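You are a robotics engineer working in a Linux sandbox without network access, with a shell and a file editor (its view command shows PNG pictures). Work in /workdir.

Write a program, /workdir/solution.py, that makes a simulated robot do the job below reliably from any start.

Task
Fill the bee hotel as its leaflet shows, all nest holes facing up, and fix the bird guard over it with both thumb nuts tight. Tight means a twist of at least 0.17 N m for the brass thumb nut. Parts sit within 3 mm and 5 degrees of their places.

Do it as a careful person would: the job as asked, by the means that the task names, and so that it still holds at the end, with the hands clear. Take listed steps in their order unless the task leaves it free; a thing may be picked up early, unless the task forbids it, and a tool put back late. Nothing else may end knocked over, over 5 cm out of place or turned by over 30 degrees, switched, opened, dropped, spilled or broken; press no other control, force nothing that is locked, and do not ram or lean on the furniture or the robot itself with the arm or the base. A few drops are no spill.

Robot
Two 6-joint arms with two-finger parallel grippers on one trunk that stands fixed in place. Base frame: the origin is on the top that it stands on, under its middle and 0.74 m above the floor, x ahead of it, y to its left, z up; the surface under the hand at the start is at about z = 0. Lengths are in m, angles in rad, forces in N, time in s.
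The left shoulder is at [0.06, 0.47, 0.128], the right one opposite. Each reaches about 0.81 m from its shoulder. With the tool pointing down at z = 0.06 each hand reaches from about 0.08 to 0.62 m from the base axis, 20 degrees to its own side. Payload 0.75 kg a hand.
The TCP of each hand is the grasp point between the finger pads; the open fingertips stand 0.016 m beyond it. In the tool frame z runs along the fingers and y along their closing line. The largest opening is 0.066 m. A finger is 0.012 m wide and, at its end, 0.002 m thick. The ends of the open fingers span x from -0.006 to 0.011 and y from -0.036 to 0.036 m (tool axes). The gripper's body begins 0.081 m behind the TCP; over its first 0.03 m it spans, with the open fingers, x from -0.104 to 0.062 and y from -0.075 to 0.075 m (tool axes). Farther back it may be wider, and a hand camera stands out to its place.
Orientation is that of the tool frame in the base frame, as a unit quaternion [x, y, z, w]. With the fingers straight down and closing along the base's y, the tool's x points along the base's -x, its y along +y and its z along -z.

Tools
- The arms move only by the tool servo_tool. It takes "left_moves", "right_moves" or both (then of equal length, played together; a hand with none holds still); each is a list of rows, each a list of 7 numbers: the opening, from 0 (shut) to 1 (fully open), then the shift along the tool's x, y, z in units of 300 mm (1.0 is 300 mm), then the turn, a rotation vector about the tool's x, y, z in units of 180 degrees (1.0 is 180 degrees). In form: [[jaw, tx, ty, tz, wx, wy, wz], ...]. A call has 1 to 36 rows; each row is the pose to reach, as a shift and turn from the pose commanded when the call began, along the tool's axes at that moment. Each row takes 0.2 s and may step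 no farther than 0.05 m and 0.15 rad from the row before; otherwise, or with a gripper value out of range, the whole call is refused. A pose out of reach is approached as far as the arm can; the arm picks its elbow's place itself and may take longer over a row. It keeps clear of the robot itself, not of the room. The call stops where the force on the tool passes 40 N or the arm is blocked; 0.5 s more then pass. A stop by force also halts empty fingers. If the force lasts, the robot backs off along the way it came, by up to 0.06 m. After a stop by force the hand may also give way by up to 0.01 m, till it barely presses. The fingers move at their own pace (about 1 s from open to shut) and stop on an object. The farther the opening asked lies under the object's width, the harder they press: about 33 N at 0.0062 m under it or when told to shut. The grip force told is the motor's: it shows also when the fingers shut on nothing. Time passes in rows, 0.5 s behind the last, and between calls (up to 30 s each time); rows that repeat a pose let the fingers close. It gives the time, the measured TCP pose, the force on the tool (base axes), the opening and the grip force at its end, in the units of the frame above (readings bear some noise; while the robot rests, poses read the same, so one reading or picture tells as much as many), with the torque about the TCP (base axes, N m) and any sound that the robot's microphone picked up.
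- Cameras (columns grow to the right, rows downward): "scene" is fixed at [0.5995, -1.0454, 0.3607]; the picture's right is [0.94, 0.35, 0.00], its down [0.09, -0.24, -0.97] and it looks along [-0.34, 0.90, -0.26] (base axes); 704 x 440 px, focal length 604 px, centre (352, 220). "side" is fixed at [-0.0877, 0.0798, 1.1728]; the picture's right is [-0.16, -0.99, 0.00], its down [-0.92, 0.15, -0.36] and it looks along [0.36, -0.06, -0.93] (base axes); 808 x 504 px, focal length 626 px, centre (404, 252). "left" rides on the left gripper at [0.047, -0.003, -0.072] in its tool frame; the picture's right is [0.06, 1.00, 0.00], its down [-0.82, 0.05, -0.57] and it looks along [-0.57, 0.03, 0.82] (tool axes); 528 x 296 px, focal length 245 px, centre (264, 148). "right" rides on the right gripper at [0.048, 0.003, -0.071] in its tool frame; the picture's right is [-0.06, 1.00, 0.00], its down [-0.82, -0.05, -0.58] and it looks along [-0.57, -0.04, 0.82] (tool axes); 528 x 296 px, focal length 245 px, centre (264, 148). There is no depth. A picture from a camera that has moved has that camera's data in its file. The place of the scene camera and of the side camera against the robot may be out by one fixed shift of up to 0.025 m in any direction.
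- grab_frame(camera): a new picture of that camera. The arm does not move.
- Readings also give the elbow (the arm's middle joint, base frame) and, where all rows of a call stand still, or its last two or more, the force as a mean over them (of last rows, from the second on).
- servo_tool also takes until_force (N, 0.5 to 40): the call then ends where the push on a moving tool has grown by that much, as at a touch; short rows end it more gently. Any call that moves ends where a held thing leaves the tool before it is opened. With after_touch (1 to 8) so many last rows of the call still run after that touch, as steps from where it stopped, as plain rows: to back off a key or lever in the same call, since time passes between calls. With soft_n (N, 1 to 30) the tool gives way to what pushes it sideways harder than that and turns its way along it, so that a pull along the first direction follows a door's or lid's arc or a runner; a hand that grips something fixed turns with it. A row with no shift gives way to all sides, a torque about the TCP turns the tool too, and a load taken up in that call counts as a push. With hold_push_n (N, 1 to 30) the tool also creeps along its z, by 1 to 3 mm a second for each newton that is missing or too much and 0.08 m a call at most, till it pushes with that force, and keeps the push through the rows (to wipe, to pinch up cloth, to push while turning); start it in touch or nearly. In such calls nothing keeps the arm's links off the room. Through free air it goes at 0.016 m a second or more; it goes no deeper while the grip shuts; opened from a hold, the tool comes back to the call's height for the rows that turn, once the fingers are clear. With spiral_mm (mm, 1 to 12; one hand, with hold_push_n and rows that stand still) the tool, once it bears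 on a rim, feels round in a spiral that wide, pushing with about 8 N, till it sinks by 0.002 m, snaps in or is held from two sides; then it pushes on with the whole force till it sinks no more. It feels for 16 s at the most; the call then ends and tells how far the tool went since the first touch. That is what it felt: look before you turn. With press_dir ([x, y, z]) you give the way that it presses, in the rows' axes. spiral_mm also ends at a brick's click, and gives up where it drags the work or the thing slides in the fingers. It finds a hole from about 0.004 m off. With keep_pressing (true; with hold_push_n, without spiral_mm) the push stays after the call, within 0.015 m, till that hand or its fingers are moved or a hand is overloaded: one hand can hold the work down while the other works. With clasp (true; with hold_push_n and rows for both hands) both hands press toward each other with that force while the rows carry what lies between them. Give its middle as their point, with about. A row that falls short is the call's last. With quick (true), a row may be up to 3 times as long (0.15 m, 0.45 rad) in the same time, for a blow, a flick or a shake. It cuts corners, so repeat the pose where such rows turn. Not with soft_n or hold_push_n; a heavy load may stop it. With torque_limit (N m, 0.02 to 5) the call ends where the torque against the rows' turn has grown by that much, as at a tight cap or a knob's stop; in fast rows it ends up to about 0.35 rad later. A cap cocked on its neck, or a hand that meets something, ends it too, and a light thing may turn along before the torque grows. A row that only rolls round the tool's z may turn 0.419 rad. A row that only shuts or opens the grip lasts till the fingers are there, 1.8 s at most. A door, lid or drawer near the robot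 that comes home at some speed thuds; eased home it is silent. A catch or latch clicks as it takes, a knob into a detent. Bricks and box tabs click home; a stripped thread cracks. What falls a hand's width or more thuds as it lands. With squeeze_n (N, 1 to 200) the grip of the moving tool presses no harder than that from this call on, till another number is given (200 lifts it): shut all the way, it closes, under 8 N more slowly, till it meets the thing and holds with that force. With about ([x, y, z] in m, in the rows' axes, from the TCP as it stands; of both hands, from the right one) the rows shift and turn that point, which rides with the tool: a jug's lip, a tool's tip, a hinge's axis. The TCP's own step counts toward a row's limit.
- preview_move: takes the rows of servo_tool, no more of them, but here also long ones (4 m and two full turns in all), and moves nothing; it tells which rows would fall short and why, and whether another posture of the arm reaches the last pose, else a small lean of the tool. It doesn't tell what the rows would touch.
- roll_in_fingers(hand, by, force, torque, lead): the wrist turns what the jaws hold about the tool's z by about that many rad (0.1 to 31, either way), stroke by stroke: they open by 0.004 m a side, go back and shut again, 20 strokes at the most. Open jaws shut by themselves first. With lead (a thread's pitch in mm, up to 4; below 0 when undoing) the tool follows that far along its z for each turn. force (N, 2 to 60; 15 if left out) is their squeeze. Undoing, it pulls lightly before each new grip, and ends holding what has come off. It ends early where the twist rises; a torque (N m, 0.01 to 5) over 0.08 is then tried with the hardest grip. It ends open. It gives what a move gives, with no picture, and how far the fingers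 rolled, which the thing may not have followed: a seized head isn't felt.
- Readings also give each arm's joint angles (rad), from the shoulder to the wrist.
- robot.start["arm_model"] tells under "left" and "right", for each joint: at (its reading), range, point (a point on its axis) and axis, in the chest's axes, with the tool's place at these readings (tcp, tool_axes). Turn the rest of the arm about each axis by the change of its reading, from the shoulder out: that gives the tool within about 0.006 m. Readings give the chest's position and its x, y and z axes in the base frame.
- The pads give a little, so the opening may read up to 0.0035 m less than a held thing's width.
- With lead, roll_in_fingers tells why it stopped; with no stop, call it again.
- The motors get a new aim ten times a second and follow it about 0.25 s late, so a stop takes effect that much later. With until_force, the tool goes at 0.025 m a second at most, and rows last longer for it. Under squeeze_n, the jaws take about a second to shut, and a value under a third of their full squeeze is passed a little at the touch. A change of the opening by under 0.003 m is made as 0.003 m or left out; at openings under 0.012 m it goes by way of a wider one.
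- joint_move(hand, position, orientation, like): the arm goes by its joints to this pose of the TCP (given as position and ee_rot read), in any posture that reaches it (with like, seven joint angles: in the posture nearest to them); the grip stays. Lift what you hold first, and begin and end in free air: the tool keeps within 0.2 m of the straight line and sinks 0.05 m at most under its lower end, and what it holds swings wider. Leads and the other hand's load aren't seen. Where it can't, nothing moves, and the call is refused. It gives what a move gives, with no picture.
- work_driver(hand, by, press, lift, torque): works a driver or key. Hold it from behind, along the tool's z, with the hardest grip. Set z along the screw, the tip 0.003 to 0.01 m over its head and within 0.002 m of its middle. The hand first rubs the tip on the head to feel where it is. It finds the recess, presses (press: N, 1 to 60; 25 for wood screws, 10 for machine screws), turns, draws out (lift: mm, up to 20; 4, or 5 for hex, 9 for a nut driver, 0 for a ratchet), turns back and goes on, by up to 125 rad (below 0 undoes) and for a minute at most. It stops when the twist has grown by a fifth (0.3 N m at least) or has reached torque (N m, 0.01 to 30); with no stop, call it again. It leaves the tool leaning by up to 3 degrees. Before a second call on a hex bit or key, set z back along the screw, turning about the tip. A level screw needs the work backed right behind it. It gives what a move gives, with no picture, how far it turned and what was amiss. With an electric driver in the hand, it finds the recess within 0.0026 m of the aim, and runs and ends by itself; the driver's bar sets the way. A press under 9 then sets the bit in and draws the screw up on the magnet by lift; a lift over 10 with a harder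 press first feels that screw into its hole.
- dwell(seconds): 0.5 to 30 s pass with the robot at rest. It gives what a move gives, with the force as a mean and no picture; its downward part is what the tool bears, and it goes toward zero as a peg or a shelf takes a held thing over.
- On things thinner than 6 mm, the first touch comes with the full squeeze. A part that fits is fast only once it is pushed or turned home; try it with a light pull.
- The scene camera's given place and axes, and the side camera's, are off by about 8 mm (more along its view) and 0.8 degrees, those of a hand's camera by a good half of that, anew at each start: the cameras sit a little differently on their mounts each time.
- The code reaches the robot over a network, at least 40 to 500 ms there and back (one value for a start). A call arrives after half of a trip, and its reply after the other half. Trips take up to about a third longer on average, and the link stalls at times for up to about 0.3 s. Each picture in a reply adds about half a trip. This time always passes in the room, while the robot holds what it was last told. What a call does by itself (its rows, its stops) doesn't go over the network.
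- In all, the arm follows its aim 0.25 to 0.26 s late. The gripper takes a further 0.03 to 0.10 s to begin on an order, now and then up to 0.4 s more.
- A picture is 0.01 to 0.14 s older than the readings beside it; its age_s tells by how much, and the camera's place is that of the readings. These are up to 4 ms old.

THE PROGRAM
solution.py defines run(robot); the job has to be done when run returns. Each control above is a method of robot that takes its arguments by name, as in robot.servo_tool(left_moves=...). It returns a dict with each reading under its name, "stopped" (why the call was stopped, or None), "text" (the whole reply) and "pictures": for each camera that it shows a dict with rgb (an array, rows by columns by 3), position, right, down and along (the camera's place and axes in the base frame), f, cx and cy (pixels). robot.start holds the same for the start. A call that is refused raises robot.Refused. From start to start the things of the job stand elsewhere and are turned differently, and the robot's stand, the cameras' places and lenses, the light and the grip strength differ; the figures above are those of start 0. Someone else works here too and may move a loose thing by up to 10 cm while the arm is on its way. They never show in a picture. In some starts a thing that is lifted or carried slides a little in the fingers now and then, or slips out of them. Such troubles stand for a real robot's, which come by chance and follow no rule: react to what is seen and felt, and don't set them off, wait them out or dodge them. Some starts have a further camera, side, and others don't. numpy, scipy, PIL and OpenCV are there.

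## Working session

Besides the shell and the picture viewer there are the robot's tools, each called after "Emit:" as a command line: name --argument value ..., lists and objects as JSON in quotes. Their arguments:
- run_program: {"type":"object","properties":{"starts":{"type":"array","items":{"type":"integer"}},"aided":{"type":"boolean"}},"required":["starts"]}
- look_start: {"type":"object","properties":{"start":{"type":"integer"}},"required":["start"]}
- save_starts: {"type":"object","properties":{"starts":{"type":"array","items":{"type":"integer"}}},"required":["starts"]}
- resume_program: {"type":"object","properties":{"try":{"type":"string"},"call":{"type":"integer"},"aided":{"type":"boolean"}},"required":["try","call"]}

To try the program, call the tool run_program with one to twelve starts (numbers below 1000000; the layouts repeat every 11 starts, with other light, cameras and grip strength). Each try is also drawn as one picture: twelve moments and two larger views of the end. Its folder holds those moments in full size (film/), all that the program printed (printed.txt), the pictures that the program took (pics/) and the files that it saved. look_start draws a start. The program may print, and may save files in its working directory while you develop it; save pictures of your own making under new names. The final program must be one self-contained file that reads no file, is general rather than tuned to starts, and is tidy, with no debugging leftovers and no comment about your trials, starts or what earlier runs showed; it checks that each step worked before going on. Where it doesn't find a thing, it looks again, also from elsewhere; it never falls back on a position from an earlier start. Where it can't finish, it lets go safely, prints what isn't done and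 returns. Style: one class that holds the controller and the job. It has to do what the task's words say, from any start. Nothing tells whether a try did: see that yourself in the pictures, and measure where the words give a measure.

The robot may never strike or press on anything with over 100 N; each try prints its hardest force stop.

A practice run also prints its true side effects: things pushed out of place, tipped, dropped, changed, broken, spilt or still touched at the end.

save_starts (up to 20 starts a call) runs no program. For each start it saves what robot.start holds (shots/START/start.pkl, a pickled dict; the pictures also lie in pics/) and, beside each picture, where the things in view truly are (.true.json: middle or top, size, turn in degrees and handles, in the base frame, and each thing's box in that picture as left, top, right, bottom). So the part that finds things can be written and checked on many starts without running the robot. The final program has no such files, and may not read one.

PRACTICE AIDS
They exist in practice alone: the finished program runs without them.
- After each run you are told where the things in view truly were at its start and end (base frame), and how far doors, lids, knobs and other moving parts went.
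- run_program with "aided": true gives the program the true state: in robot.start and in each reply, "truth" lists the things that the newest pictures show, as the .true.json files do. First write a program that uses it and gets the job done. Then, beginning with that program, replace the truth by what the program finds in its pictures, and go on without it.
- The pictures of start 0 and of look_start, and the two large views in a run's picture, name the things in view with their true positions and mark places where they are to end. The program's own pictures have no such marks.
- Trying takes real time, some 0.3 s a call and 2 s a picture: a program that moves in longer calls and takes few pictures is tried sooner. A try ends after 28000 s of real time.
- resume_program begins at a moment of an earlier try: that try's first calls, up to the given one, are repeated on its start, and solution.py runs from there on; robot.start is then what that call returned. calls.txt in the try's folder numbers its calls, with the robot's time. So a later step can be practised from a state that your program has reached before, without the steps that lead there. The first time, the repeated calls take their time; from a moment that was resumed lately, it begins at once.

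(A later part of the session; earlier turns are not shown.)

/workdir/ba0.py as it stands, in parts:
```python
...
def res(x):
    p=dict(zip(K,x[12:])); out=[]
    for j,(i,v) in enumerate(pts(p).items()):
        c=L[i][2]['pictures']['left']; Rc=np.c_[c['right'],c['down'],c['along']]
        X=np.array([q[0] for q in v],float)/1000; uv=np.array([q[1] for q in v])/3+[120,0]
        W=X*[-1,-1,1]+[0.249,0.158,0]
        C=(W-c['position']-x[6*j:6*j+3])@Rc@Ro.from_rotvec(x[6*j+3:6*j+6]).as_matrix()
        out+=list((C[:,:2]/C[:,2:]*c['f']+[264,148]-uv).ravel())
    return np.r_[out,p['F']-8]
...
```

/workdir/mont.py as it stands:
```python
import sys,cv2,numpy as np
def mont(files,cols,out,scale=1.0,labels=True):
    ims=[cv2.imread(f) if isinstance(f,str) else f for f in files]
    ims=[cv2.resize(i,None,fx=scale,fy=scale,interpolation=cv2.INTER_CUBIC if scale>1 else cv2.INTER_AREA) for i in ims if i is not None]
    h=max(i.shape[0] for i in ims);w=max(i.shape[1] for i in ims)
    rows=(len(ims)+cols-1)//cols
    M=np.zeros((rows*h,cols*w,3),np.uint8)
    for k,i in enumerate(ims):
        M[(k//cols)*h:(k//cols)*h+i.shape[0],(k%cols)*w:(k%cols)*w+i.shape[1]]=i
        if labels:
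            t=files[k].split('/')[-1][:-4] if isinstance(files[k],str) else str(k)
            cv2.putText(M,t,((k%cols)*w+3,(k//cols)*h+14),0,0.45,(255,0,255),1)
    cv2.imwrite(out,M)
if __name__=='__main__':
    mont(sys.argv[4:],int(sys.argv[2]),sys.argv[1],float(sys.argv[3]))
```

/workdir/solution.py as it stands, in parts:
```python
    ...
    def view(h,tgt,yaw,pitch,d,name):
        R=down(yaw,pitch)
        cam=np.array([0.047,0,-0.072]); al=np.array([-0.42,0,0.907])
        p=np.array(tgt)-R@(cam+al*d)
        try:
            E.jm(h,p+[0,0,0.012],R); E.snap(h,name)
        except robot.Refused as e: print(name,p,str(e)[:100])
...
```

```bash
cd /workdir; cat > geo.py <<'E'
from types import SimpleNamespace as Rec

import cv2
import numpy as np
from scipy.spatial import cKDTree
from scipy.spatial.transform import Rotation

MM = 1e-3
DEG = np.pi / 180
UP = np.array([0.0, 0.0, 1.0])


# ---------------------------------------------------------------- rigid motions

def rot(vector):
    return cv2.Rodrigues(np.asarray(vector, float))[0]


def turn_of(matrix):
    return Rotation.from_matrix(matrix[:3, :3]).as_rotvec()


def frame(position=(0, 0, 0), axes=None):
    pose = np.eye(4)
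    pose[:3, 3] = position
    if axes is not None:
        pose[:3, :3] = axes
    return pose


def flat(x, y, yaw=0.0, z=0.0):
    return frame((x, y, z), rot((0, 0, yaw)))


def inv(pose):
    return frame(-pose[:3, :3].T @ pose[:3, 3], pose[:3, :3].T)


def carry(pose, points):
    return np.asarray(points, float) @ pose[:3, :3].T + pose[:3, 3]


def nudge(step):
    """The pose that a shift and a rotation vector stand for."""
    return frame(step[:3], rot(step[3:]))


def step_of(pose):
    return np.r_[pose[:3, 3], turn_of(pose)]


def adjoint(pose):
    """Carries a small step from the axes of pose to those of its parent."""
    axes, out = pose[:3, :3], np.zeros((6, 6))
    out[:3, :3] = out[3:, 3:] = axes
    out[:3, 3:] = np.cross(pose[:3, 3], axes.T).T
    return out


def yaw_of(pose):
    return np.arctan2(pose[1, 0], pose[0, 0])


def tilt_of(pose):
    return np.arccos(np.clip(pose[2, 2], -1, 1))


def wrap(angle, period=2 * np.pi):
    return (angle + period / 2) % period - period / 2


def spread(*sigmas):
    """Covariance of a pose from three sigmas in mm and three in degrees."""
    return np.diag((np.array(sigmas, float) * [MM, MM, MM, DEG, DEG, DEG]) ** 2)


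# ---------------------------------------------------------------- shapes (drawn in mm)

def shape():
    return Rec(points=np.zeros((0, 3)), tangents=np.zeros((0, 3)), pitch=np.zeros(0),
               planes=np.zeros((0, 10, 4)), hulls=[], rods=[])


def add_samples(model, points, tangents, pitch):
    model.points = np.r_[model.points, points * MM]
    model.tangents = np.r_[model.tangents, tangents]
    model.pitch = np.r_[model.pitch, np.full(len(points), pitch * MM)]


def add_line(model, *corners):
    corners = np.array(corners, float)
    for a, b in zip(corners, corners[1:]):
        length = np.linalg.norm(b - a)
        count = int(length + 0.37) + 1
        along = np.linspace(0.8, length - 0.8, count)[:, None]
        add_samples(model, a + along * (b - a) / length, np.tile((b - a) / length, (count, 1)), length / count)


def add_outline(model, polygon, z):
    add_line(model, *[(x, y, z) for x, y in list(polygon) + [polygon[0]]])


def add_uprights(model, polygon, z0, z1):
    for x, y in polygon:
        add_line(model, (x, y, z0), (x, y, z1))


def add_ring(model, x, y, z, radius):
    count = int(radius * 8 + 0.37) + 6
    angle = np.arange(count) * 2 * np.pi / count
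    cos, sin, zero = np.cos(angle), np.sin(angle), np.zeros(count)
    add_samples(model, np.c_[x + radius * cos, y + radius * sin, z + zero], np.c_[-sin, cos, zero],
                2 * np.pi * radius / count)


def add_prism(model, polygon, z0, z1):
    """A convex solid that hides what lies behind it."""
    polygon = np.array(polygon, float)
    sides = np.roll(polygon, -1, 0) - polygon
    normals = np.c_[sides[:, 1], -sides[:, 0]] / np.linalg.norm(sides, axis=1)[:, None]
    normals *= np.sign(np.sum(normals * (polygon - polygon.mean(0)), 1))[:, None]
    planes = np.tile([0, 0, 1.0, z1], (10, 1))
    planes[1] = 0, 0, -1, -z0
    planes[2:2 + len(polygon)] = np.c_[normals, np.zeros(len(polygon)), np.sum(normals * polygon, 1)]
    model.planes = np.r_[model.planes, [planes * [1, 1, 1, MM]]]
    model.hulls.append(np.array([(x, y, z) for z in (z0, z1) for x, y in polygon]) * MM)


def add_rod(model, x, y, radius, z0, z1, outline=True):
    add_prism(model, circle(8, radius * 1.03, x, y), z0, z1)
    if outline:
        model.rods.append(np.array([x, y, radius, z0, z1]) * MM)


def circle(count, radius, x=0.0, y=0.0, phase=0.0):
    angles = phase + np.arange(count) * 2 * np.pi / count
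    return [(x + radius * np.cos(a), y + radius * np.sin(a)) for a in angles]


def rectangle(x0, x1, y0, y1):
    return [(x0, y0), (x1, y0), (x1, y1), (x0, y1)]


def add_solid(model, polygon, z0, z1, foot=True):
    add_prism(model, polygon, z0, z1)
    add_outline(model, polygon, z1)
    add_uprights(model, polygon, z0, z1)
    if foot:
        add_outline(model, polygon, z0)


# ---------------------------------------------------------------- pictures

def project(view, points):
    """Pixels of points given in the camera's axes."""
    return points[..., :2] / np.maximum(points[..., 2:], 1e-3) * view.f + view.centre


def sample(image, pixels):
    grid = pixels.reshape(-1, pixels.shape[-2], 2).astype(np.float32)
    values = cv2.remap(image, grid, None, cv2.INTER_LINEAR, borderMode=cv2.BORDER_REPLICATE)
    return values.reshape(pixels.shape[:-1] + image.shape[2:])


def open_view(picture):
    rgb = picture['rgb'].astype(np.float32)
    return Rec(rgb=rgb, f=picture['f'], centre=np.array([picture['cx'], picture['cy']]) - 0.5,
               size=np.array(rgb.shape[1::-1]), smooth=cv2.GaussianBlur(rgb, (0, 0), 0.6),
               told=frame(picture['position'], Rotation.from_matrix(
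                   np.c_[picture['right'], picture['down'], picture['along']]).as_matrix()),
               free=np.ones(rgb.shape[:2], np.float32), fields={})


def hidden(model, pose, points, margin):
    """Which points (camera axes) lie behind the solids of a model grown by margin."""
    if not len(points):
        return np.zeros(0, bool)
    back = inv(pose)
    eye = back[:3, 3]
    rays = carry(back, points) - eye
    normals = model.planes[..., :3]
    room = (model.planes[..., 3] + margin - normals @ eye)[..., None]
    rate = normals @ rays.T
    rate[np.abs(rate) < 1e-9] = 1e-9
    cross = room / rate
    enter = np.where(rate < 0, cross, 0).max(1)
    leave = np.where(rate > 0, cross, 1).min(1)
    return (enter < leave).any(0)


def contour(model, pose):
    """A model's edge samples together with the outlines of its rods as the camera sees them."""
    points, tangents, pitch = [model.points], [model.tangents], [model.pitch]
    eye = inv(pose)[:3, 3]
    for x, y, radius, z0, z1 in model.rods:
        bearing = np.arctan2(eye[1] - y, eye[0] - x)
        half = np.arccos(min(1.0, radius / max(np.hypot(eye[0] - x, eye[1] - y), 1e-6)))
        heights = np.linspace(z0 + MM, z1 - MM, int((z1 - z0) / MM + 0.37))
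        for angle in (bearing - half, bearing + half):
            foot = x + radius * np.cos(angle), y + radius * np.sin(angle), 0
            points.append(foot + heights[:, None] * UP)
            tangents.append(np.tile(UP, (len(heights), 1)))
            pitch.append(np.full(len(heights), MM))
    return np.concatenate(points), np.concatenate(tangents), np.concatenate(pitch)


def seen_edges(view, model, pose, others=(), spacing=3.0, apart=2.0):
    """Evenly spaced samples of the edges of a model that the camera can see."""
    points, tangents, pitch = contour(model, pose)
    local = carry(pose, points)
    pixels = project(view, local)
    run = project(view, local + tangents @ pose[:3, :3].T * pitch[:, None]) - pixels
    length = np.linalg.norm(run, axis=1)
    inside = (local[:, 2] > 0.02) & (pixels > 2).all(1) & (pixels < view.size - 3).all(1)
    inside &= length > 0.15 * pitch * view.f / np.maximum(local[:, 2], 0.02)
    keep = np.flatnonzero(np.diff(np.floor(np.cumsum(length * inside) / spacing), prepend=0) > 0)
    keep = keep[view.free[pixels[keep, 1].round().astype(int), pixels[keep, 0].round().astype(int)] > 0.5]
    keep = keep[~hidden(model, pose, local[keep], -0.25 * MM)]
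    for other, other_pose in others:
        keep = keep[~hidden(other, other_pose, local[keep], 0.7 * MM)]
    normals = run[keep, ::-1] * [1, -1] / length[keep, None]
    if apart and len(keep):
        a, b = cKDTree(pixels[keep]).query_pairs(apart + 1, output_type='ndarray').T
        across = np.abs(np.sum((pixels[keep[a]] - pixels[keep[b]]) * normals[a], 1))
        twin = (np.abs(np.sum(normals[a] * normals[b], 1)) > 0.97) & (across > 0.5) & (across < apart)
        lone = np.setdiff1d(np.arange(len(keep)), np.r_[a[twin], b[twin]])
        keep, normals = keep[lone], normals[lone]
    return Rec(index=keep, points=points[keep], pixels=pixels[keep], normals=normals)


def pixel_rates(view, pose, points):
    """How the pixels of a model's points move with a small step of its pose (n, 2, 6)."""
    local = carry(pose, points)
    lens = np.zeros((len(points), 2, 3))
    lens[:, 0, 0] = lens[:, 1, 1] = view.f / local[:, 2]
    lens[:, :, 2] = -view.f * local[:, :2] / local[:, 2:] ** 2
    shift = lens @ pose[:3, :3]
    return np.concatenate([shift, np.cross(points[:, None, :], shift)], 2)


def edge_offsets(view, edges, reach):
    """For each sample, the way along its normal to the likeliest edge, and that edge's strength."""
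    offsets = np.arange(-reach - 1, reach + 1.01, 0.5)
    line = edges.pixels[:, None] + offsets[None, :, None] * edges.normals[:, None]
    side = (edges.normals[:, ::-1] * [1, -1])[:, None]
    profile = (2 * sample(view.smooth, line) + sample(view.smooth, line + side)
               + sample(view.smooth, line - side)) / 4
    slope = np.linalg.norm(profile[:, 2:] - profile[:, :-2], axis=2) * (sample(view.free, line)[:, 1:-1] > 0.5)
    before, at, after = slope[:, :-2], slope[:, 1:-1], slope[:, 2:]
    offsets = offsets[2:-2]
    merit = (at >= before) * (at > after) * (before > 0) * (after > 0) * at / (at + 25)
    best = np.argmax(merit * np.exp(-0.5 * (offsets / (0.7 * reach)) ** 2), 1)
    pick = np.arange(len(best)), best
    fine = 0.25 * (after[pick] - before[pick]) / np.maximum(2 * at[pick] - before[pick] - after[pick], 1e-6)
    return offsets[best] + np.clip(fine, -0.25, 0.25), at[pick] * (merit[pick] > 0)


def edge_field(view, blur):
    """Edge direction (doubled angle) times a saturating strength, blurred."""
    if blur not in view.fields:
        if blur:
            view.fields[blur] = cv2.GaussianBlur(edge_field(view, 0), (0, 0), blur)
        else:
            gx = cv2.Sobel(view.smooth, cv2.CV_32F, 1, 0) / 8
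            gy = cv2.Sobel(view.smooth, cv2.CV_32F, 0, 1) / 8
            xx, yy, xy = (gx * gx).sum(2), (gy * gy).sum(2), (gx * gy).sum(2)
            view.fields[0] = np.dstack([xx - yy, 2 * xy]) * (view.free / (xx + yy + 9 ** 2))[..., None]
    return view.fields[blur]


def search_pose(view, model, pose, cov, others, rng, count=1500):
    """Anneals a cloud of poses drawn from cov onto the picture's edges."""
    edges = seen_edges(view, model, pose, others, apart=0)
    if len(edges.index) < 8:
        return pose
    some = rng.permutation(len(edges.index))[:220]
    pixels, normals = edges.pixels[some], edges.normals[some]
    root = np.linalg.cholesky(cov + 1e-14 * np.eye(6))
    rates = pixel_rates(view, pose, edges.points[some]) @ root
    doubled = np.c_[normals[:, 0] ** 2 - normals[:, 1] ** 2, 2 * normals[:, 0] * normals[:, 1]]
    power = np.einsum('nij,nik->jk', rates, rates) / len(some)
    cloud = rng.normal(size=(count, 6)) * 1.3
    cloud[0] = 0
    wide = np.sqrt(np.trace(power))
    for blur in [b for b in (6, 4, 3, 2, 1.5) if b < wide / 1.5] + [1, 1]:
        moved = pixels + (cloud @ rates.reshape(-1, 6).T).reshape(len(cloud), -1, 2)
        score = np.einsum('kni,ni->k', sample(edge_field(view, blur), moved), doubled) / len(some)
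        score = score / max(score.max(), 1e-6) - 0.006 * (cloud ** 2).sum(1)
        elite = cloud[np.argsort(-score)[:count // 25]]
        jitter = np.linalg.cholesky(np.linalg.inv(power / (0.4 * blur) ** 2 + 3 * np.eye(6)))
        cloud = np.r_[elite, np.repeat(elite, 16, 0) + rng.normal(size=(16 * len(elite), 6)) @ jitter.T]
    return pose @ nudge(root @ cloud[0])


def refine_pose(view, model, pose, prior, cov, others=(), reaches=(3, 2, 1.5, 1.5)):
    """Robust least squares on the edges. Gives the pose, what the picture tells of it, and the share matched."""
    stiffness = np.linalg.inv(cov)
    info, match, count = np.zeros((6, 6)), 0.0, 0
    for reach in reaches:
        edges = seen_edges(view, model, pose, others)
        count = len(edges.index)
        if count < 6:
            return Rec(pose=pose, info=np.zeros((6, 6)), match=0.0, count=count, miss=0.0)
        offsets, strength = edge_offsets(view, edges, reach)
        rates = np.einsum('ni,nij->nj', edges.normals, pixel_rates(view, pose, edges.points))
        trust = strength ** 2 / (strength ** 2 + 12 ** 2) * min(1.0, 60 / count) ** 0.5 / 0.6 ** 2
        drift, step = step_of(inv(prior) @ pose), np.zeros(6)
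        for width in (0.8 * reach, 0.5 * reach, 0.35 * reach, 0.3 * reach):
            weight = trust / (1 + ((offsets - rates @ step) / width) ** 2) ** 2
            info = (rates.T * weight) @ rates
            step = np.linalg.solve(info + stiffness, rates.T @ (weight * offsets) - stiffness @ drift)
        match = np.mean((np.abs(offsets - rates @ step) < 0.8) * np.clip(strength / 8, 0, 1))
        pose = pose @ nudge(step)
    drift = step_of(inv(prior) @ pose)
    return Rec(pose=pose, info=info, match=match, count=count, miss=np.sqrt(drift @ stiffness @ drift))


def fit_pose(view, model, prior, cov, others=(), tries=2):
    """The pose of a model in the camera's axes, from a prior and its covariance in the model's axes."""
    rng = np.random.default_rng(0)
    starts = [prior] + [search_pose(view, model, prior, cov, others, rng) for _ in range(tries)]
    fits = [refine_pose(view, model, start, prior, cov, others, (4, 3, 2, 1.5, 1.5)) for start in starts]
    most = max(fit.count for fit in fits)
    return max(fits, key=lambda fit: fit.match * (fit.count / max(most, 1)) ** 0.5 - 0.002 * fit.miss ** 2)
E
cat > pm.py <<'E'
# parametric models for measuring
from geo import *
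PAR=dict(
 case=dict(a=89,A=111,B=75,b=57,H=68,F=8,g=5.5,gs=5.5,xg=32,w=7.4,rx=133.6,ry=76.3,rx2=128.6,ry2=66.1,ap=139.7,ap2=149.7,R=90,px=104.6,ps=112,pt=134,pr=6,sr=3),
 long=dict(L=93.5,t=7,H=60,xg=32,w=7.4,d=30),
 short=dict(L=61.5,t=7,H=60,w=7.4,d=30),
 loft=dict(L=100.5,D=61,H=58,ky=22,kr=8,kz=83,s1=28,s2=52,sw=2.5,y1=8,y2=36,y3=8,y4=22),
 guard=dict(L=114,w=10,h=6,hl=75,hw=7,H=20,px=104.6,hr=3.5,mx=92,my=59,mz=2),
 red=dict(w=24,H=76,p=12,r=6.5),oak=dict(w=24,H=80,p=14,r=3.5),blue=dict(w=24,H=80,p=11,r=2),
 birch=dict(w=24,H=80,p=13.5,r=3.2,r0=3.2),bamboo=dict(H=80,p=15.7,R=7.8,r=5),reed=dict(H=80,p=9.5,p2=18.8,R=4.7,r=3),
 rack=dict(L=82,w=17,H=20,p=42,r=6,ri=4,T=89),nut=dict(R=12,H=10,r=2.5))
def build(name,p=None):
    p=Rec(**(p or PAR[name])); m=shape()
    if name=='case':
        a,b,A,B,H,F=p.a,p.b,p.A,p.B,p.H,p.F
        x1,x2=p.xg-p.w,p.xg+p.w
        q=[(x1,b),(x1,b+p.g),(x2,b+p.g),(x2,b),(a,b),(a,p.w),(a+p.gs,p.w)]
        half=q+[(x,-y) for x,y in q[::-1]]; inner=half+[(-x,y) for x,y in half[::-1]]
        add_outline(m,inner,H); add_outline(m,rectangle(-A,A,-B,B),H)
        add_uprights(m,inner,F,H); add_uprights(m,[(-A,-B),(A,-B)],0,H)
        add_outline(m,rectangle(-a,a,-b,b),F)
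        add_prism(m,rectangle(-A,A,-B,B),0,F)
        for s in (-1,1):
            add_prism(m,rectangle(-A,A,s*(b+p.g),s*B),0,H); add_prism(m,rectangle(s*(a+p.gs),s*A,-B,B),0,H)
            add_prism(m,rectangle(-x1,x1,s*b,s*B),0,H)
            for t in (-1,1):
                add_prism(m,rectangle(t*x2,t*A,s*b,s*B),0,H); add_prism(m,rectangle(t*a,t*A,s*p.w,s*B),0,H)
            roof=[(0,p.ap),(s*p.rx2,p.ry2),(s*p.rx,p.ry),(0,p.ap2)]
            add_prism(m,roof,0,p.R); add_line(m,*[(x,y,p.R) for x,y in roof]); add_uprights(m,roof[1:3],0,p.R)
            add_rod(m,s*p.px,0,p.pr,H,p.ps); add_ring(m,s*p.px,0,p.ps,p.pr); add_rod(m,s*p.px,0,p.sr,p.ps,p.pt); add_ring(m,s*p.px,0,p.pt,p.sr*0.8)
    elif name=='long':
        xs=[-p.L,-p.xg-p.w,-p.xg+p.w,p.xg-p.w,p.xg+p.w,p.L]
        add_prism(m,rectangle(-p.L,p.L,-p.t,p.t),0,p.H-p.d); add_outline(m,rectangle(-p.L,p.L,-p.t,p.t),0); add_uprights(m,rectangle(-p.L,p.L,-p.t,p.t),0,p.H-p.d)
        for i in (0,2,4): add_solid(m,rectangle(xs[i],xs[i+1],-p.t,p.t),p.H-p.d,p.H,False)
        for i in (1,3): add_outline(m,rectangle(xs[i],xs[i+1],-p.t,p.t),p.H-p.d)
    elif name=='short':
        add_solid(m,rectangle(-p.L,p.L,-p.t,p.t),p.d,p.H,False)
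        for s in (-1,1):
            r=rectangle(s*p.w,s*p.L,-p.t,p.t); add_prism(m,r,0,p.H); add_outline(m,r,0); add_uprights(m,r,0,p.d)
        add_outline(m,rectangle(-p.w,p.w,-p.t,p.t),p.d)
    elif name=='loft':
        add_solid(m,[(-p.L,0),(p.L,0),(0,p.D)],0,p.H); add_rod(m,0,p.ky,p.kr,p.H,p.kz); add_ring(m,0,p.ky,p.kz,p.kr)
        for s in (-1,1):
            add_outline(m,rectangle(s*p.s1-p.sw,s*p.s1+p.sw,p.y1,p.y2),p.H); add_outline(m,rectangle(s*p.s2-p.sw,s*p.s2+p.sw,p.y3,p.y4),p.H)
    elif name=='guard':
        add_solid(m,rectangle(-p.L,p.L,-p.w,p.w),0,p.h); add_solid(m,rectangle(-p.hl,p.hl,-p.hw,p.hw),p.h,p.H,False)
        for s in (-1,1): add_ring(m,s*p.px,0,p.h,p.hr)
    elif name in('red','oak','blue'):
        add_solid(m,rectangle(-p.w,p.w,-p.w,p.w),0,p.H)
        g={'red':[-1,1],'oak':[-1,0,1],'blue':[-1.5,-.5,.5,1.5]}[name]
        for i in g:
            for j in g: add_ring(m,i*p.p,j*p.p,p.H,p.r)
    elif name=='birch':
        add_rod(m,0,0,p.w,0,p.H); add_ring(m,0,0,p.H,p.w); add_ring(m,0,0,0,p.w); add_ring(m,0,0,p.H,p.r0)
        for x,y in circle(6,p.p): add_ring(m,x,y,p.H,p.r)
    elif name in('bamboo','reed'):
        c=[(0,0)]+circle(6,p.p)+(circle(12,p.p2) if name=='reed' else [])
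        for x,y in c: add_ring(m,x,y,p.H,p.r)
        for x,y in c[-(12 if name=='reed' else 6):]: add_rod(m,x,y,p.R,0,p.H); 
        add_rod(m,0,0,(p.p2 if name=='reed' else p.p),0,p.H,False)
    elif name=='rack':
        add_solid(m,rectangle(-p.L,p.L,-p.w,p.w),0,p.H)
        for i in(-1.5,-.5,.5,1.5): add_rod(m,i*p.p,0,p.r,p.H,p.T); add_ring(m,i*p.p,0,p.T,p.r); add_ring(m,i*p.p,0,p.T,p.ri)
    elif name=='nut':
        add_rod(m,0,0,p.R,0,p.H); add_ring(m,0,0,p.H,p.R); add_ring(m,0,0,p.H,p.r); add_ring(m,0,0,0,p.R)
    return m
def darkmask(v):
    g=v.smooth; mx=g.max(2); sat=mx-g.min(2)
    d=((sat<22)&(mx<150)).astype(np.uint8); d[:90]=0
    d=cv2.morphologyEx(d,cv2.MORPH_OPEN,np.ones((3,3),np.uint8))
    n,l,st,_=cv2.connectedComponentsWithStats(d); k=np.isin(l,[i for i in range(1,n) if st[i,4]>3000])
    v.free=1-cv2.dilate(k.astype(np.uint8),np.ones((7,7),np.uint8)).astype(np.float32)
def overlay(v,items,s=3,box=None,others=()):
    im=cv2.resize(v.rgb[:,:,::-1].astype(np.uint8),None,fx=s,fy=s,interpolation=cv2.INTER_CUBIC)
    for k,(m,T) in enumerate(items):
        e=seen_edges(v,m,T,[o for j,o in enumerate(items) if j!=k]+list(others),spacing=2,apart=0)
        for u in (e.pixels+0.5)*s-0.5: cv2.circle(im,tuple(np.round(u*16).astype(int).tolist()),12,(255,0,255),-1,cv2.LINE_AA,4)
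    if box is not None: im=im[max(0,int(box[1]*s)):int(box[3]*s),max(0,int(box[0]*s)):int(box[2]*s)]
    return im
def measure(name,views,poses,fixed,reaches=(4,3,3,2,2,2,1.5,1.5,1.5),priors=None,cov=None):
    p=dict(PAR[name]); K=[k for k in p if k not in fixed]; p0=dict(p); n=len(K)
    for reach in reaches:
        m=build(name,p); ms=[build(name,{**p,k:p[k]+1e-4}) for k in K]
        Js=[];rs=[];ws=[]
        for i,v in enumerate(views):
            T=poses[i]; e=seen_edges(v,m,T,spacing=1.5); o,s=edge_offsets(v,e,reach)
            R=np.einsum('ni,nij->nj',e.normals,pixel_rates(v,T,e.points))
            J=np.zeros((len(o),n+6*len(views))); J[:,n+6*i:n+6*i+6]=R
            for j,mm in enumerate(ms):
                c=contour(mm,T)[0]
                if len(c)==len(contour(m,T)[0]): J[:,j]=np.sum(R[:,:3]*(c[e.index]-e.points),1)/1e-4
            Js.append(J);rs.append(o);ws.append(s**2/(s**2+144))
        J=np.concatenate(Js);r=np.concatenate(rs);w0=np.concatenate(ws); x=np.zeros(J.shape[1])
        P=np.zeros((J.shape[1],)*2); P[:n,:n]=np.eye(n)*0.05; d=np.zeros(J.shape[1]); d[:n]=[p[k]-p0[k] for k in K]
        for i in range(len(views)):
            sl=slice(n+6*i,n+6*i+6)
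            if priors is not None: P[sl,sl]=np.linalg.inv(cov); d[sl]=step_of(inv(priors[i])@poses[i])
            else: P[sl,sl]=np.eye(6)*10
        for wd in (reach*.8,reach*.5,reach*.3):
            w=w0/(1+((r-J@x)/wd)**2)**2; Hh=(J.T*w)@J+P; x=np.linalg.solve(Hh,J.T@(w*r)-P@d)
        for j,k in enumerate(K): p[k]+=x[j]
        for i in range(len(views)): poses[i]=poses[i]@nudge(x[n+6*i:n+6*i+6])
    sd=np.sqrt(np.diag(np.linalg.inv(Hh)))[:n]*0.5
    print(name,'rms %.2f'%np.sqrt(np.sum(w*(r-J@x)**2)/w.sum()),' '.join(f'{k}={p[k]:.2f}({s:.2f})' for k,s in zip(K,sd)))
    return p,poses
E
cat > t1.py <<'E'
import pickle,time
from pm import *
from mont import mont
L=pickle.load(open('runs/003_start1/log.pkl','rb'))
m=build('case'); W=flat(0.249,0.158,np.pi)
views=[];poses=[]
for i in range(2,15):
    v=open_view(L[i][2]['pictures']['left']); darkmask(v)
    T0=inv(v.told)@W; Ad=adjoint(inv(T0))
    t=time.time();f=fit_pose(v,m,T0,Ad@spread(6,6,6,2,2,2)@Ad.T)
    d=W@inv(f.pose); print(i,round(f.match,2),f.count,round(f.miss,1),((d[:3,3]-v.told[:3,3])*1000).round(1),(turn_of(d@inv(v.told))/DEG).round(2),round(time.time()-t,2))
    views.append(v);poses.append(f.pose)
p,poses=measure('case',views,poses,['a'])
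m=build('case',p)
mont([overlay(views[i],[(m,poses[i])],3,(110,0,380,210)) for i in (1,5)],2,'v/a.png')
E
python3 t1.py
```

```text
2 0.83 752 2.2 [2.4 9.3 3.6] [ 0.38 -0.42  2.76] 0.13
3 0.83 711 2.3 [ 0.3 10.3 -0.8] [0.56 0.64 2.79] 0.12
4 0.82 724 1.9 [-3.4  4.9  4. ] [ 1.08 -0.23  2.69] 0.12
5 0.87 696 2.0 [-4.9  6.6 -0.6] [0.23 0.53 2.87] 0.12
6 0.82 777 1.8 [-5.3 -0.2  3.6] [1.08 0.26 2.67] 0.12
7 0.79 635 1.7 [-6.1  0.6 -0.6] [-0.19  0.2   2.83] 0.12
8 0.81 733 1.7 [-1.5 -4.9  3.1] [0.66 0.91 2.69] 0.12
9 0.81 607 1.9 [-3.2 -7.2 -0.7] [-0.03 -0.24  2.72] 0.12
10 0.82 707 1.9 [ 3.8 -6.   2.5] [0.08 0.84 2.73] 0.12
11 0.84 767 2.4 [8.2 7.3 3.5] [-0.11 -0.41  2.77] 0.12
12 0.85 683 2.3 [ 7.5  8.3 -0.7] [0.81 0.32 2.74] 0.13
13 0.83 702 2.3 [10.8  1.8  2.6] [-0.24 -0.05  2.79] 0.12
14 0.82 699 2.5 [11.7  3.6 -0.9] [0.61 0.04 2.86] 0.13
case rms 0.15 A=111.34(0.03) B=75.38(0.02) b=56.93(0.02) H=67.97(1.00) F=8.18(1.00) g=5.40(0.03) gs=5.46(0.05) xg=32.03(0.03) w=7.52(0.02) rx=133.85(0.08) ry=75.90(0.07) rx2=127.88(0.06) ry2=65.54(0.04) ap=139.71(0.05) ap2=153.14(0.06) R=90.71(1.00) px=103.23(0.04) ps=112.00(1.00) pt=133.14(1.01) pr=5.94(0.02) sr=2.79(0.04)
```

View /workdir/v/a.png

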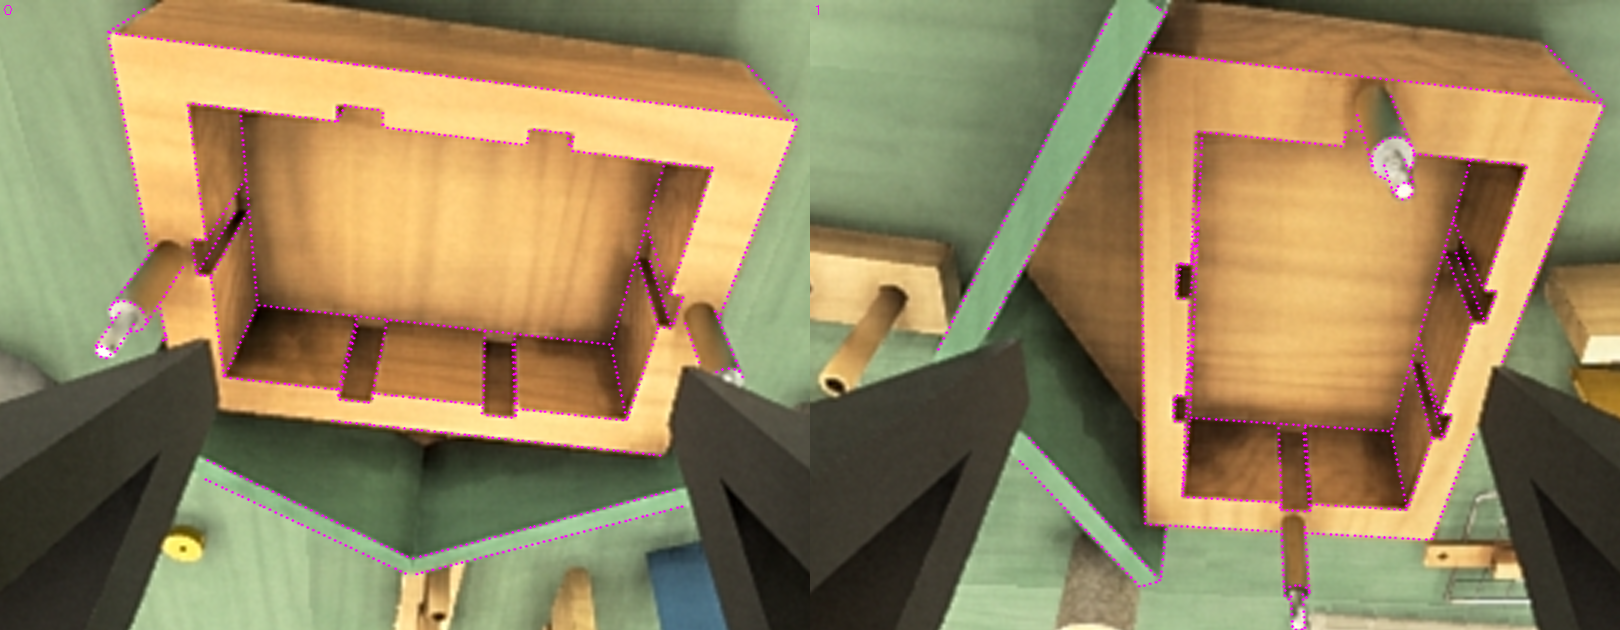

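```bash
cd /workdir; python3 - <<'E'
s=open('pm.py').read()
s=s.replace("add_outline(m,rectangle(-a,a,-b,b),F)","add_outline(m,rectangle(-a,a,-b,b),F); add_line(m,(-A,B,0),(-A,-B,0),(A,-B,0),(A,B,0))")
s=s.replace("case=dict(a=89,A=111,B=75,b=57,H=68,F=8,g=5.5,gs=5.5,xg=32,w=7.4,rx=133.6,ry=76.3,rx2=128.6,ry2=66.1,ap=139.7,ap2=149.7,R=90,px=104.6,ps=112,pt=134,pr=6,sr=3)","case=dict(a=89,A=111.3,B=75.4,b=57,H=70,F=10,g=5.5,gs=5.5,xg=32,w=7.5,rx=133.85,ry=75.9,rx2=127.9,ry2=65.5,ap=139.7,ap2=153.1,R=92.7,px=103.2,ps=114,pt=135,pr=6,sr=3)")
open('pm.py','w').write(s)
E
cat > t2.py <<'E'
import pickle,time,sys
from pm import *
from mont import mont
L=pickle.load(open('runs/003_start1/log.pkl','rb'))
def V(i):
    v=open_view(L[i][2]['pictures'][L[i][1]]); darkmask(v); return v
d=DEG
JOBS=dict(case=(flat(0.249,0.158,np.pi),range(2,15),['a']),long=(flat(.228,.367,-81*d),[15,16,17,18,6,7,13,14],['L']),loft=(flat(.327-.03,.407,-92*d),[19,20,21,22,17],['kz']),
 guard=(flat(.447,.38,-85*d),[23,24,25,26,22],['L']),short=(flat(.36,-.15,-92*d),[27,28,29],['L']),rack=(flat(.262,-.098,-93*d),[29,30,6,7,13,14],['p']),
 red=(flat(.463,-.416,155*d),[31,32],['w']),reed=(flat(.467,-.295,62*d),[33,34],['H']),bamboo=(flat(.534,-.194,-74*d),[35,36],['H']),blue=(flat(.435,-.077,27*d),[37,38,11,12],['w']),
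 oak=(flat(.628,-.198,-6*d),[39,40],['w']),birch=(flat(.466,.05,-83*d),[41,42,11,12],['w']))
out=[]
for name in sys.argv[1:] or JOBS:
    W,idx,fixed=JOBS[name]; m=build(name); views=[];poses=[];pri=[]; s=''
    for i in idx:
        v=V(i); T0=inv(v.told)@W; Ad=adjoint(inv(T0)); cov=Ad@spread(6,6,6,2,2,2)@Ad.T
        f=fit_pose(v,m,T0,cov,tries=4); s+=' %.2f'%f.match
        views.append(v);poses.append(f.pose);pri.append(T0)
    print(s,end=' '); p,poses=measure(name,views,poses,fixed,priors=pri,cov=cov*4)
    m=build(name,p)
    if name!='case':
        e=seen_edges(views[0],m,poses[0]).pixels; c=(e.min(0)+e.max(0))/2; k=4 if np.ptp(e,axis=0).max()<110 else 2
        out.append(overlay(views[0],[(m,poses[0])],k,(c[0]-225/k,c[1]-200/k,c[0]+225/k,c[1]+200/k)))
mont(out,4,'v/a.png')
E
python3 t2.py
```

```text
 0.90 0.92 0.88 0.95 0.90 0.94 0.94 0.93 0.94 0.90 0.95 0.92 0.91 case rms 0.15 A=111.34(0.03) B=75.37(0.02) b=56.93(0.02) H=70.73(0.25) F=10.97(0.25) g=5.40(0.03) gs=5.46(0.05) xg=32.02(0.03) w=7.51(0.02) rx=133.84(0.08) ry=75.89(0.07) rx2=127.85(0.06) ry2=65.54(0.04) ap=139.70(0.05) ap2=153.14(0.06) R=93.48(0.25) px=103.22(0.04) ps=114.74(0.28) pt=135.85(0.29) pr=5.94(0.02) sr=2.80(0.04)
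 0.94 0.93 0.93 0.93 0.90 0.93 0.90 0.89 long rms 0.17 t=7.13(0.02) H=59.68(0.33) xg=32.13(0.04) w=7.84(0.04) d=30.13(0.19)
 0.67 0.67 0.70 0.63 0.75 loft rms 0.14 L=108.92(0.51) D=63.00(0.35) H=56.56(0.18) ky=22.39(0.17) kr=8.21(0.06) s1=30.78(0.15) s2=56.43(0.27) sw=2.88(0.03) y1=5.42(0.10) y2=33.44(0.20) y3=5.43(0.10) y4=18.62(0.14)
 0.74 0.80 0.80 0.64 0.68 guard rms 0.18 w=11.01(0.04) h=5.80(0.14) hl=72.72(0.16) hw=7.64(0.04) H=18.74(0.20) px=102.81(0.10) hr=3.13(0.06) mx=92.00(2.24) my=59.00(2.24) mz=2.00(2.24)
 0.91 0.94 0.75 short rms 0.18 t=7.30(0.03) H=59.97(0.37) w=7.49(0.09) d=30.41(0.30)
 0.69 0.77 0.82 0.79 0.83 0.86 rack rms 0.17 L=85.41(0.09) w=18.41(0.03) H=21.83(0.15) r=5.96(0.02) ri=3.40(0.03) T=87.29(0.34)
 0.78 0.81 red rms 0.18 H=75.86(0.48) p=12.53(0.03) r=5.82(0.03)
 0.93 0.77 reed rms 0.18 p=9.40(0.22) p2=18.72(0.44) R=4.84(0.12) r=2.58(0.06)
 0.77 0.79 bamboo rms 0.16 p=15.54(0.37) R=8.04(0.19) r=4.48(0.11)
 0.96 0.89 1.00 0.99 blue rms 0.17 H=78.94(0.30) p=10.97(0.03) r=1.67(0.03)
 0.82 0.87 oak rms 0.20 H=80.22(0.22) p=14.91(0.07) r=3.38(0.05)
 0.82 0.75 0.85 0.94 birch rms 0.23 H=78.20(0.38) p=13.53(0.08) r=2.90(0.05) r0=2.93(0.13)
```

View /workdir/v/a.png

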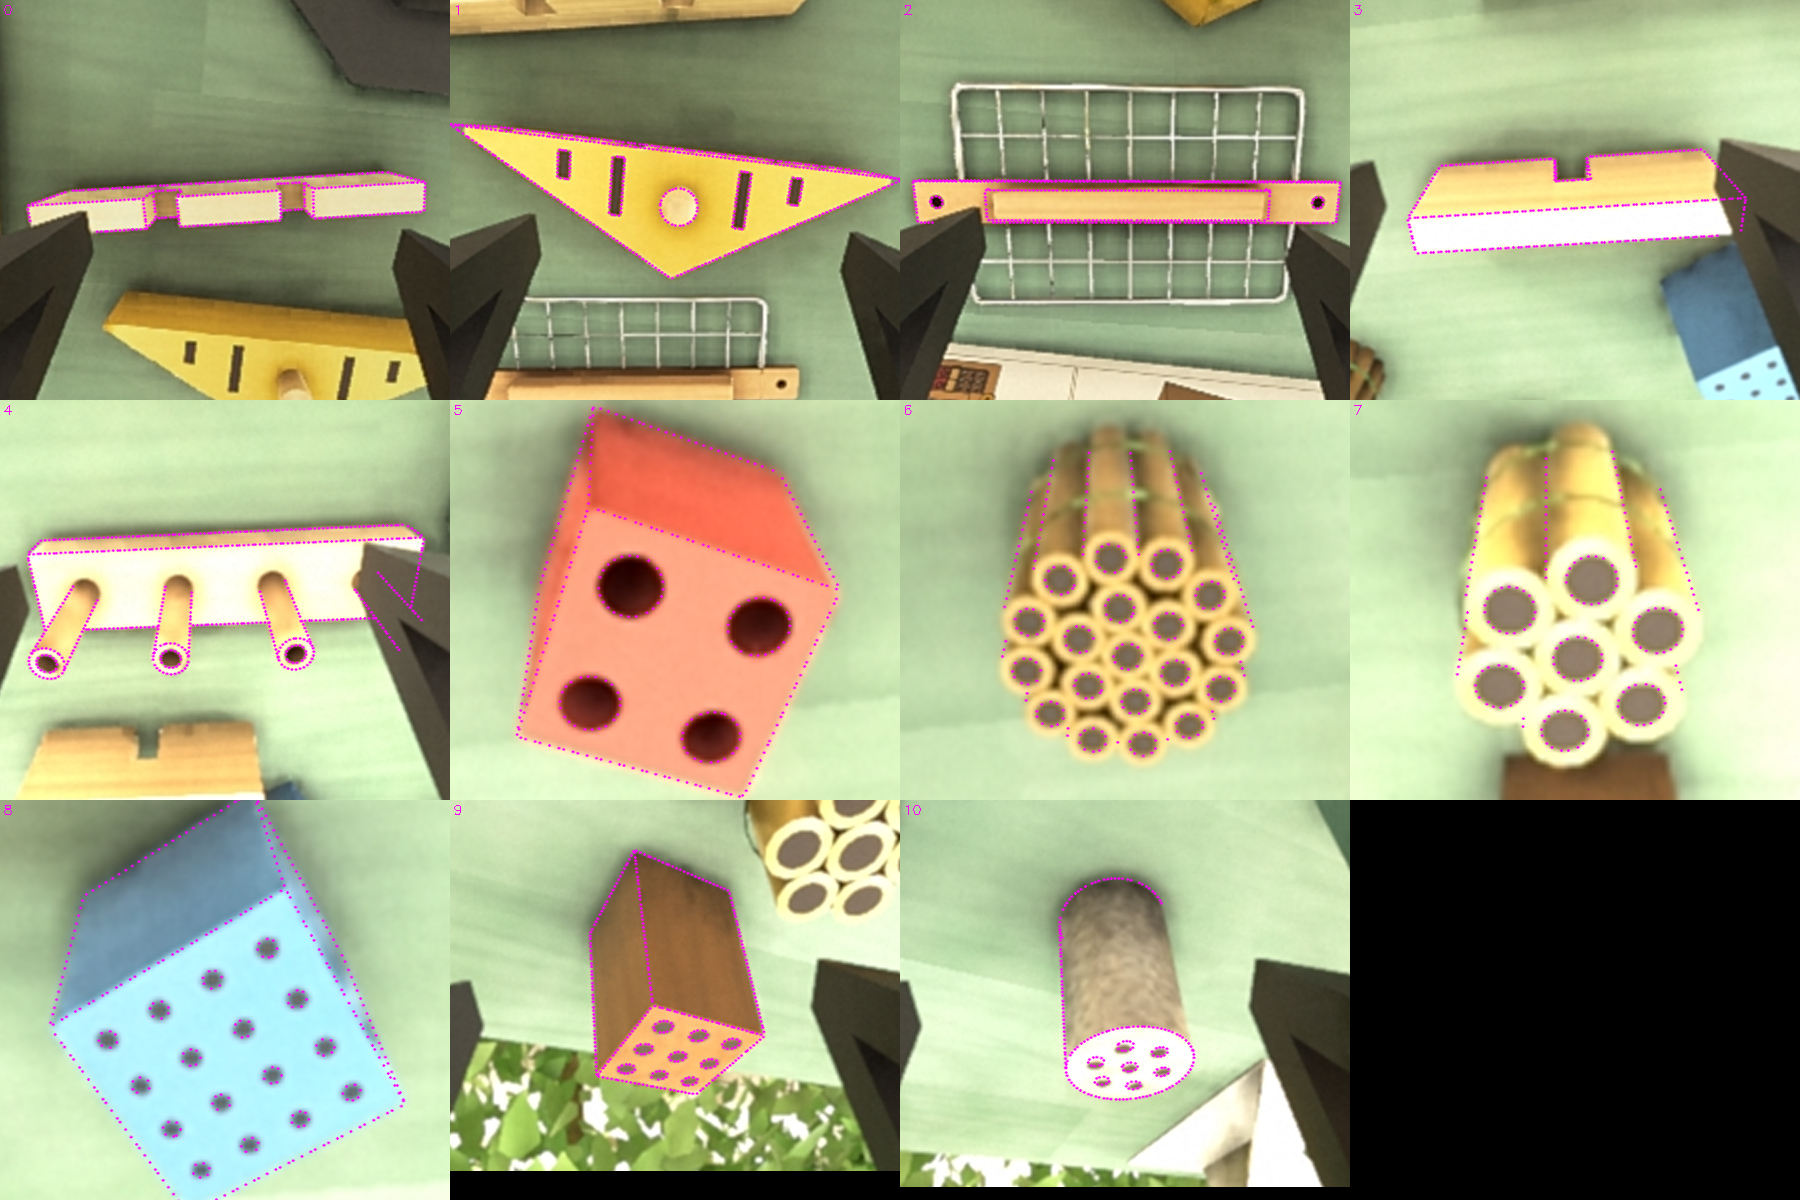

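```bash
cd /workdir
cat > kin0.py <<'E'
from geo import *
J=[0,1,3,4,5,6]
class Kin:
    def __init__(s,start,h):
        m=start['arm_model'][h]; s.at=np.array(m['at'])[J]; s.rng=np.array(m['range'])[J]
        s.pt=np.array(m['point'])[J]+[0,0,0.128]; s.ax=np.array(m['axis'])[J]; s.ax/=np.linalg.norm(s.ax,axis=1)[:,None]
        s.T0=frame(np.array(m['tcp'])+[0,0,0.128],Rotation.from_matrix(np.array(m['tool_axes']).T).as_matrix())
    def fk(s,q,jac=False):
        T=np.eye(4); P=[];A=[]
        for p,a,d in zip(s.pt,s.ax,q-s.at):
            P.append(carry(T,p));A.append(T[:3,:3]@a); R=rot(a*d); T=T@frame(p-R@p,R)
        T=T@s.T0
        if not jac: return T
        P=np.array(P);A=np.array(A); return T,np.r_[np.cross(A,T[:3,3]-P).T,A.T],P,A
    def ik(s,G,q):
        q=np.array(q,float)
        for _ in range(60):
            T,Jm,_,_=s.fk(q,True); e=np.r_[G[:3,3]-T[:3,3],turn_of(G[:3,:3]@T[:3,:3].T)]
            if np.abs(e).max()<1e-6: return q
            d=np.linalg.solve(Jm.T@Jm+1e-5*np.eye(6),Jm.T@e); q+=d*min(1,0.4/np.abs(d).max())
        return None
def meas(r,h): return frame(r[h+'_position'],Rotation.from_quat(r[h+'_ee_rot']).as_matrix())
def qof(r,h): return np.array(r[h+'_joint angles'])[J]
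E
cat > ex.py <<'E'
import pickle
from kin0 import *
def down(yaw,pitch=0.0): return rot((0,0,yaw))@rot((0,-pitch,0))@np.diag([-1.,1,-1])
class Ex:
    def __init__(s,robot):
        s.r=robot; s.log=[]; s.last=robot.start; s.cmd={}; s.jaw={'left':1.0,'right':1.0}; s.k={h:Kin(robot.start,h) for h in('left','right')}
        s.log.append(('start',None,{k:v for k,v in robot.start.items() if k!='pictures'},None))
    def jm(s,h,T):
        r=s.r.joint_move(hand=h,position=T[:3,3].tolist(),orientation=Rotation.from_matrix(T[:3,:3]).as_quat().tolist())
        s.cmd[h]=T; s.last=r; s.log.append(('jm',h,r,T)); return r
    def mv(s,h,T,tag='mv',step=0.04,hold=0,**kw):
        d=step_of(inv(s.cmd[h])@T); n=int(max(np.linalg.norm(d[:3])/step,np.linalg.norm(d[3:])/0.13))+1
        rows=[[s.jaw[h]]+(d*min(i,n)/n/[.3,.3,.3,np.pi,np.pi,np.pi]).tolist() for i in range(1,n+1+hold)]
        r=s.r.servo_tool(**{h+'_moves':rows},**kw); s.cmd[h]=T; s.last=r; s.log.append((tag,h,r,T))
        if r['stopped'] or 'reach' in r['text']: print(tag,r['stopped'],[k for k in r if 'reach' in k])
        return r
    def snap(s,cam,name='pic'):
        r=s.r.grab_frame(camera=cam); s.log.append((name,cam,r['pictures'][cam],s.last)); return r['pictures'][cam]
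    def save(s): pickle.dump(s.log,open('log.pkl','wb'))
E
cat > solution.py <<'E'
import sys
sys.path.insert(0,'/workdir')
from ex import *
def run(robot):
    E=Ex(robot); rng=np.random.default_rng(1)
    c=[t for t in robot.start['truth'] if 'case' in t['name']][0]
    C=carry(flat(c['centre'][0],c['centre'][1],c['yaw']*DEG),[0,-0.038,0.06])
    park={'left':frame((0.3,0.5,0.25),down(0)),'right':frame((0.3,-0.5,0.25),down(0))}
    for h in park: E.jm(h,park[h])
    for h in park:
        k=E.k[h]; sh=k.pt[1]; n=0; az=np.arctan2(*(C-sh)[1::-1])
        for j in (0,0.2,0.45,0.75,1):
            E.jaw[h]=j; E.mv(h,E.cmd[h],'jaw',hold=5); E.snap(h,'fingers')
        while n<26:
            yaw=az+rng.uniform(-2.2,2.2); lean=rng.uniform(0,0.7)*(n%2); la=az+rng.uniform(-1,1)
            R=rot(lean*np.array([np.sin(la),-np.cos(la),0]))@down(yaw)
            p=np.r_[C[:2]+rng.uniform(-.2,.2,2),rng.uniform(0.19,0.25)]
            T=frame(p,R); cam=T@frame((.047,0,-.072)); v=inv(cam)[:3]@np.r_[C,1]; a=np.arctan2(-v[0],v[2])
            if not(0.2<a<0.7 and abs(v[1]/v[2])<0.5) or p[0]<0.17: continue
            q=qof(E.last,h); ok=True; d=step_of(inv(E.cmd[h])@T)
            for s in np.linspace(0.1,1,10):
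                q=k.ik(E.cmd[h]@nudge(d*s),q)
                if q is None or (q<k.rng[:,0]+.25).any() or (q>k.rng[:,1]-.1).any() or q[4]<0.3: ok=False;break
            if not ok: continue
            E.mv(h,T); E.snap(h); n+=1
            if n in (5,):
                for ax in range(6):
                    for s in (1,2,3,2,1,0,-1,-2,-3,-2,-1,0):
                        d=np.zeros(6); d[ax]=s*(0.003 if ax<3 else 0.012)
                        E.mv(h,frame(T[:3,3]+d[:3],rot(d[3:])@T[:3,:3]),'hys')
                        if ax in(0,1,5): E.snap(h,'hyspic')
                r=robot.dwell(seconds=3); E.log.append(('dwell',h,r,E.cmd[h]))
        E.mv(h,park[h])
    E.save()
E
```

```text
(no output)
```

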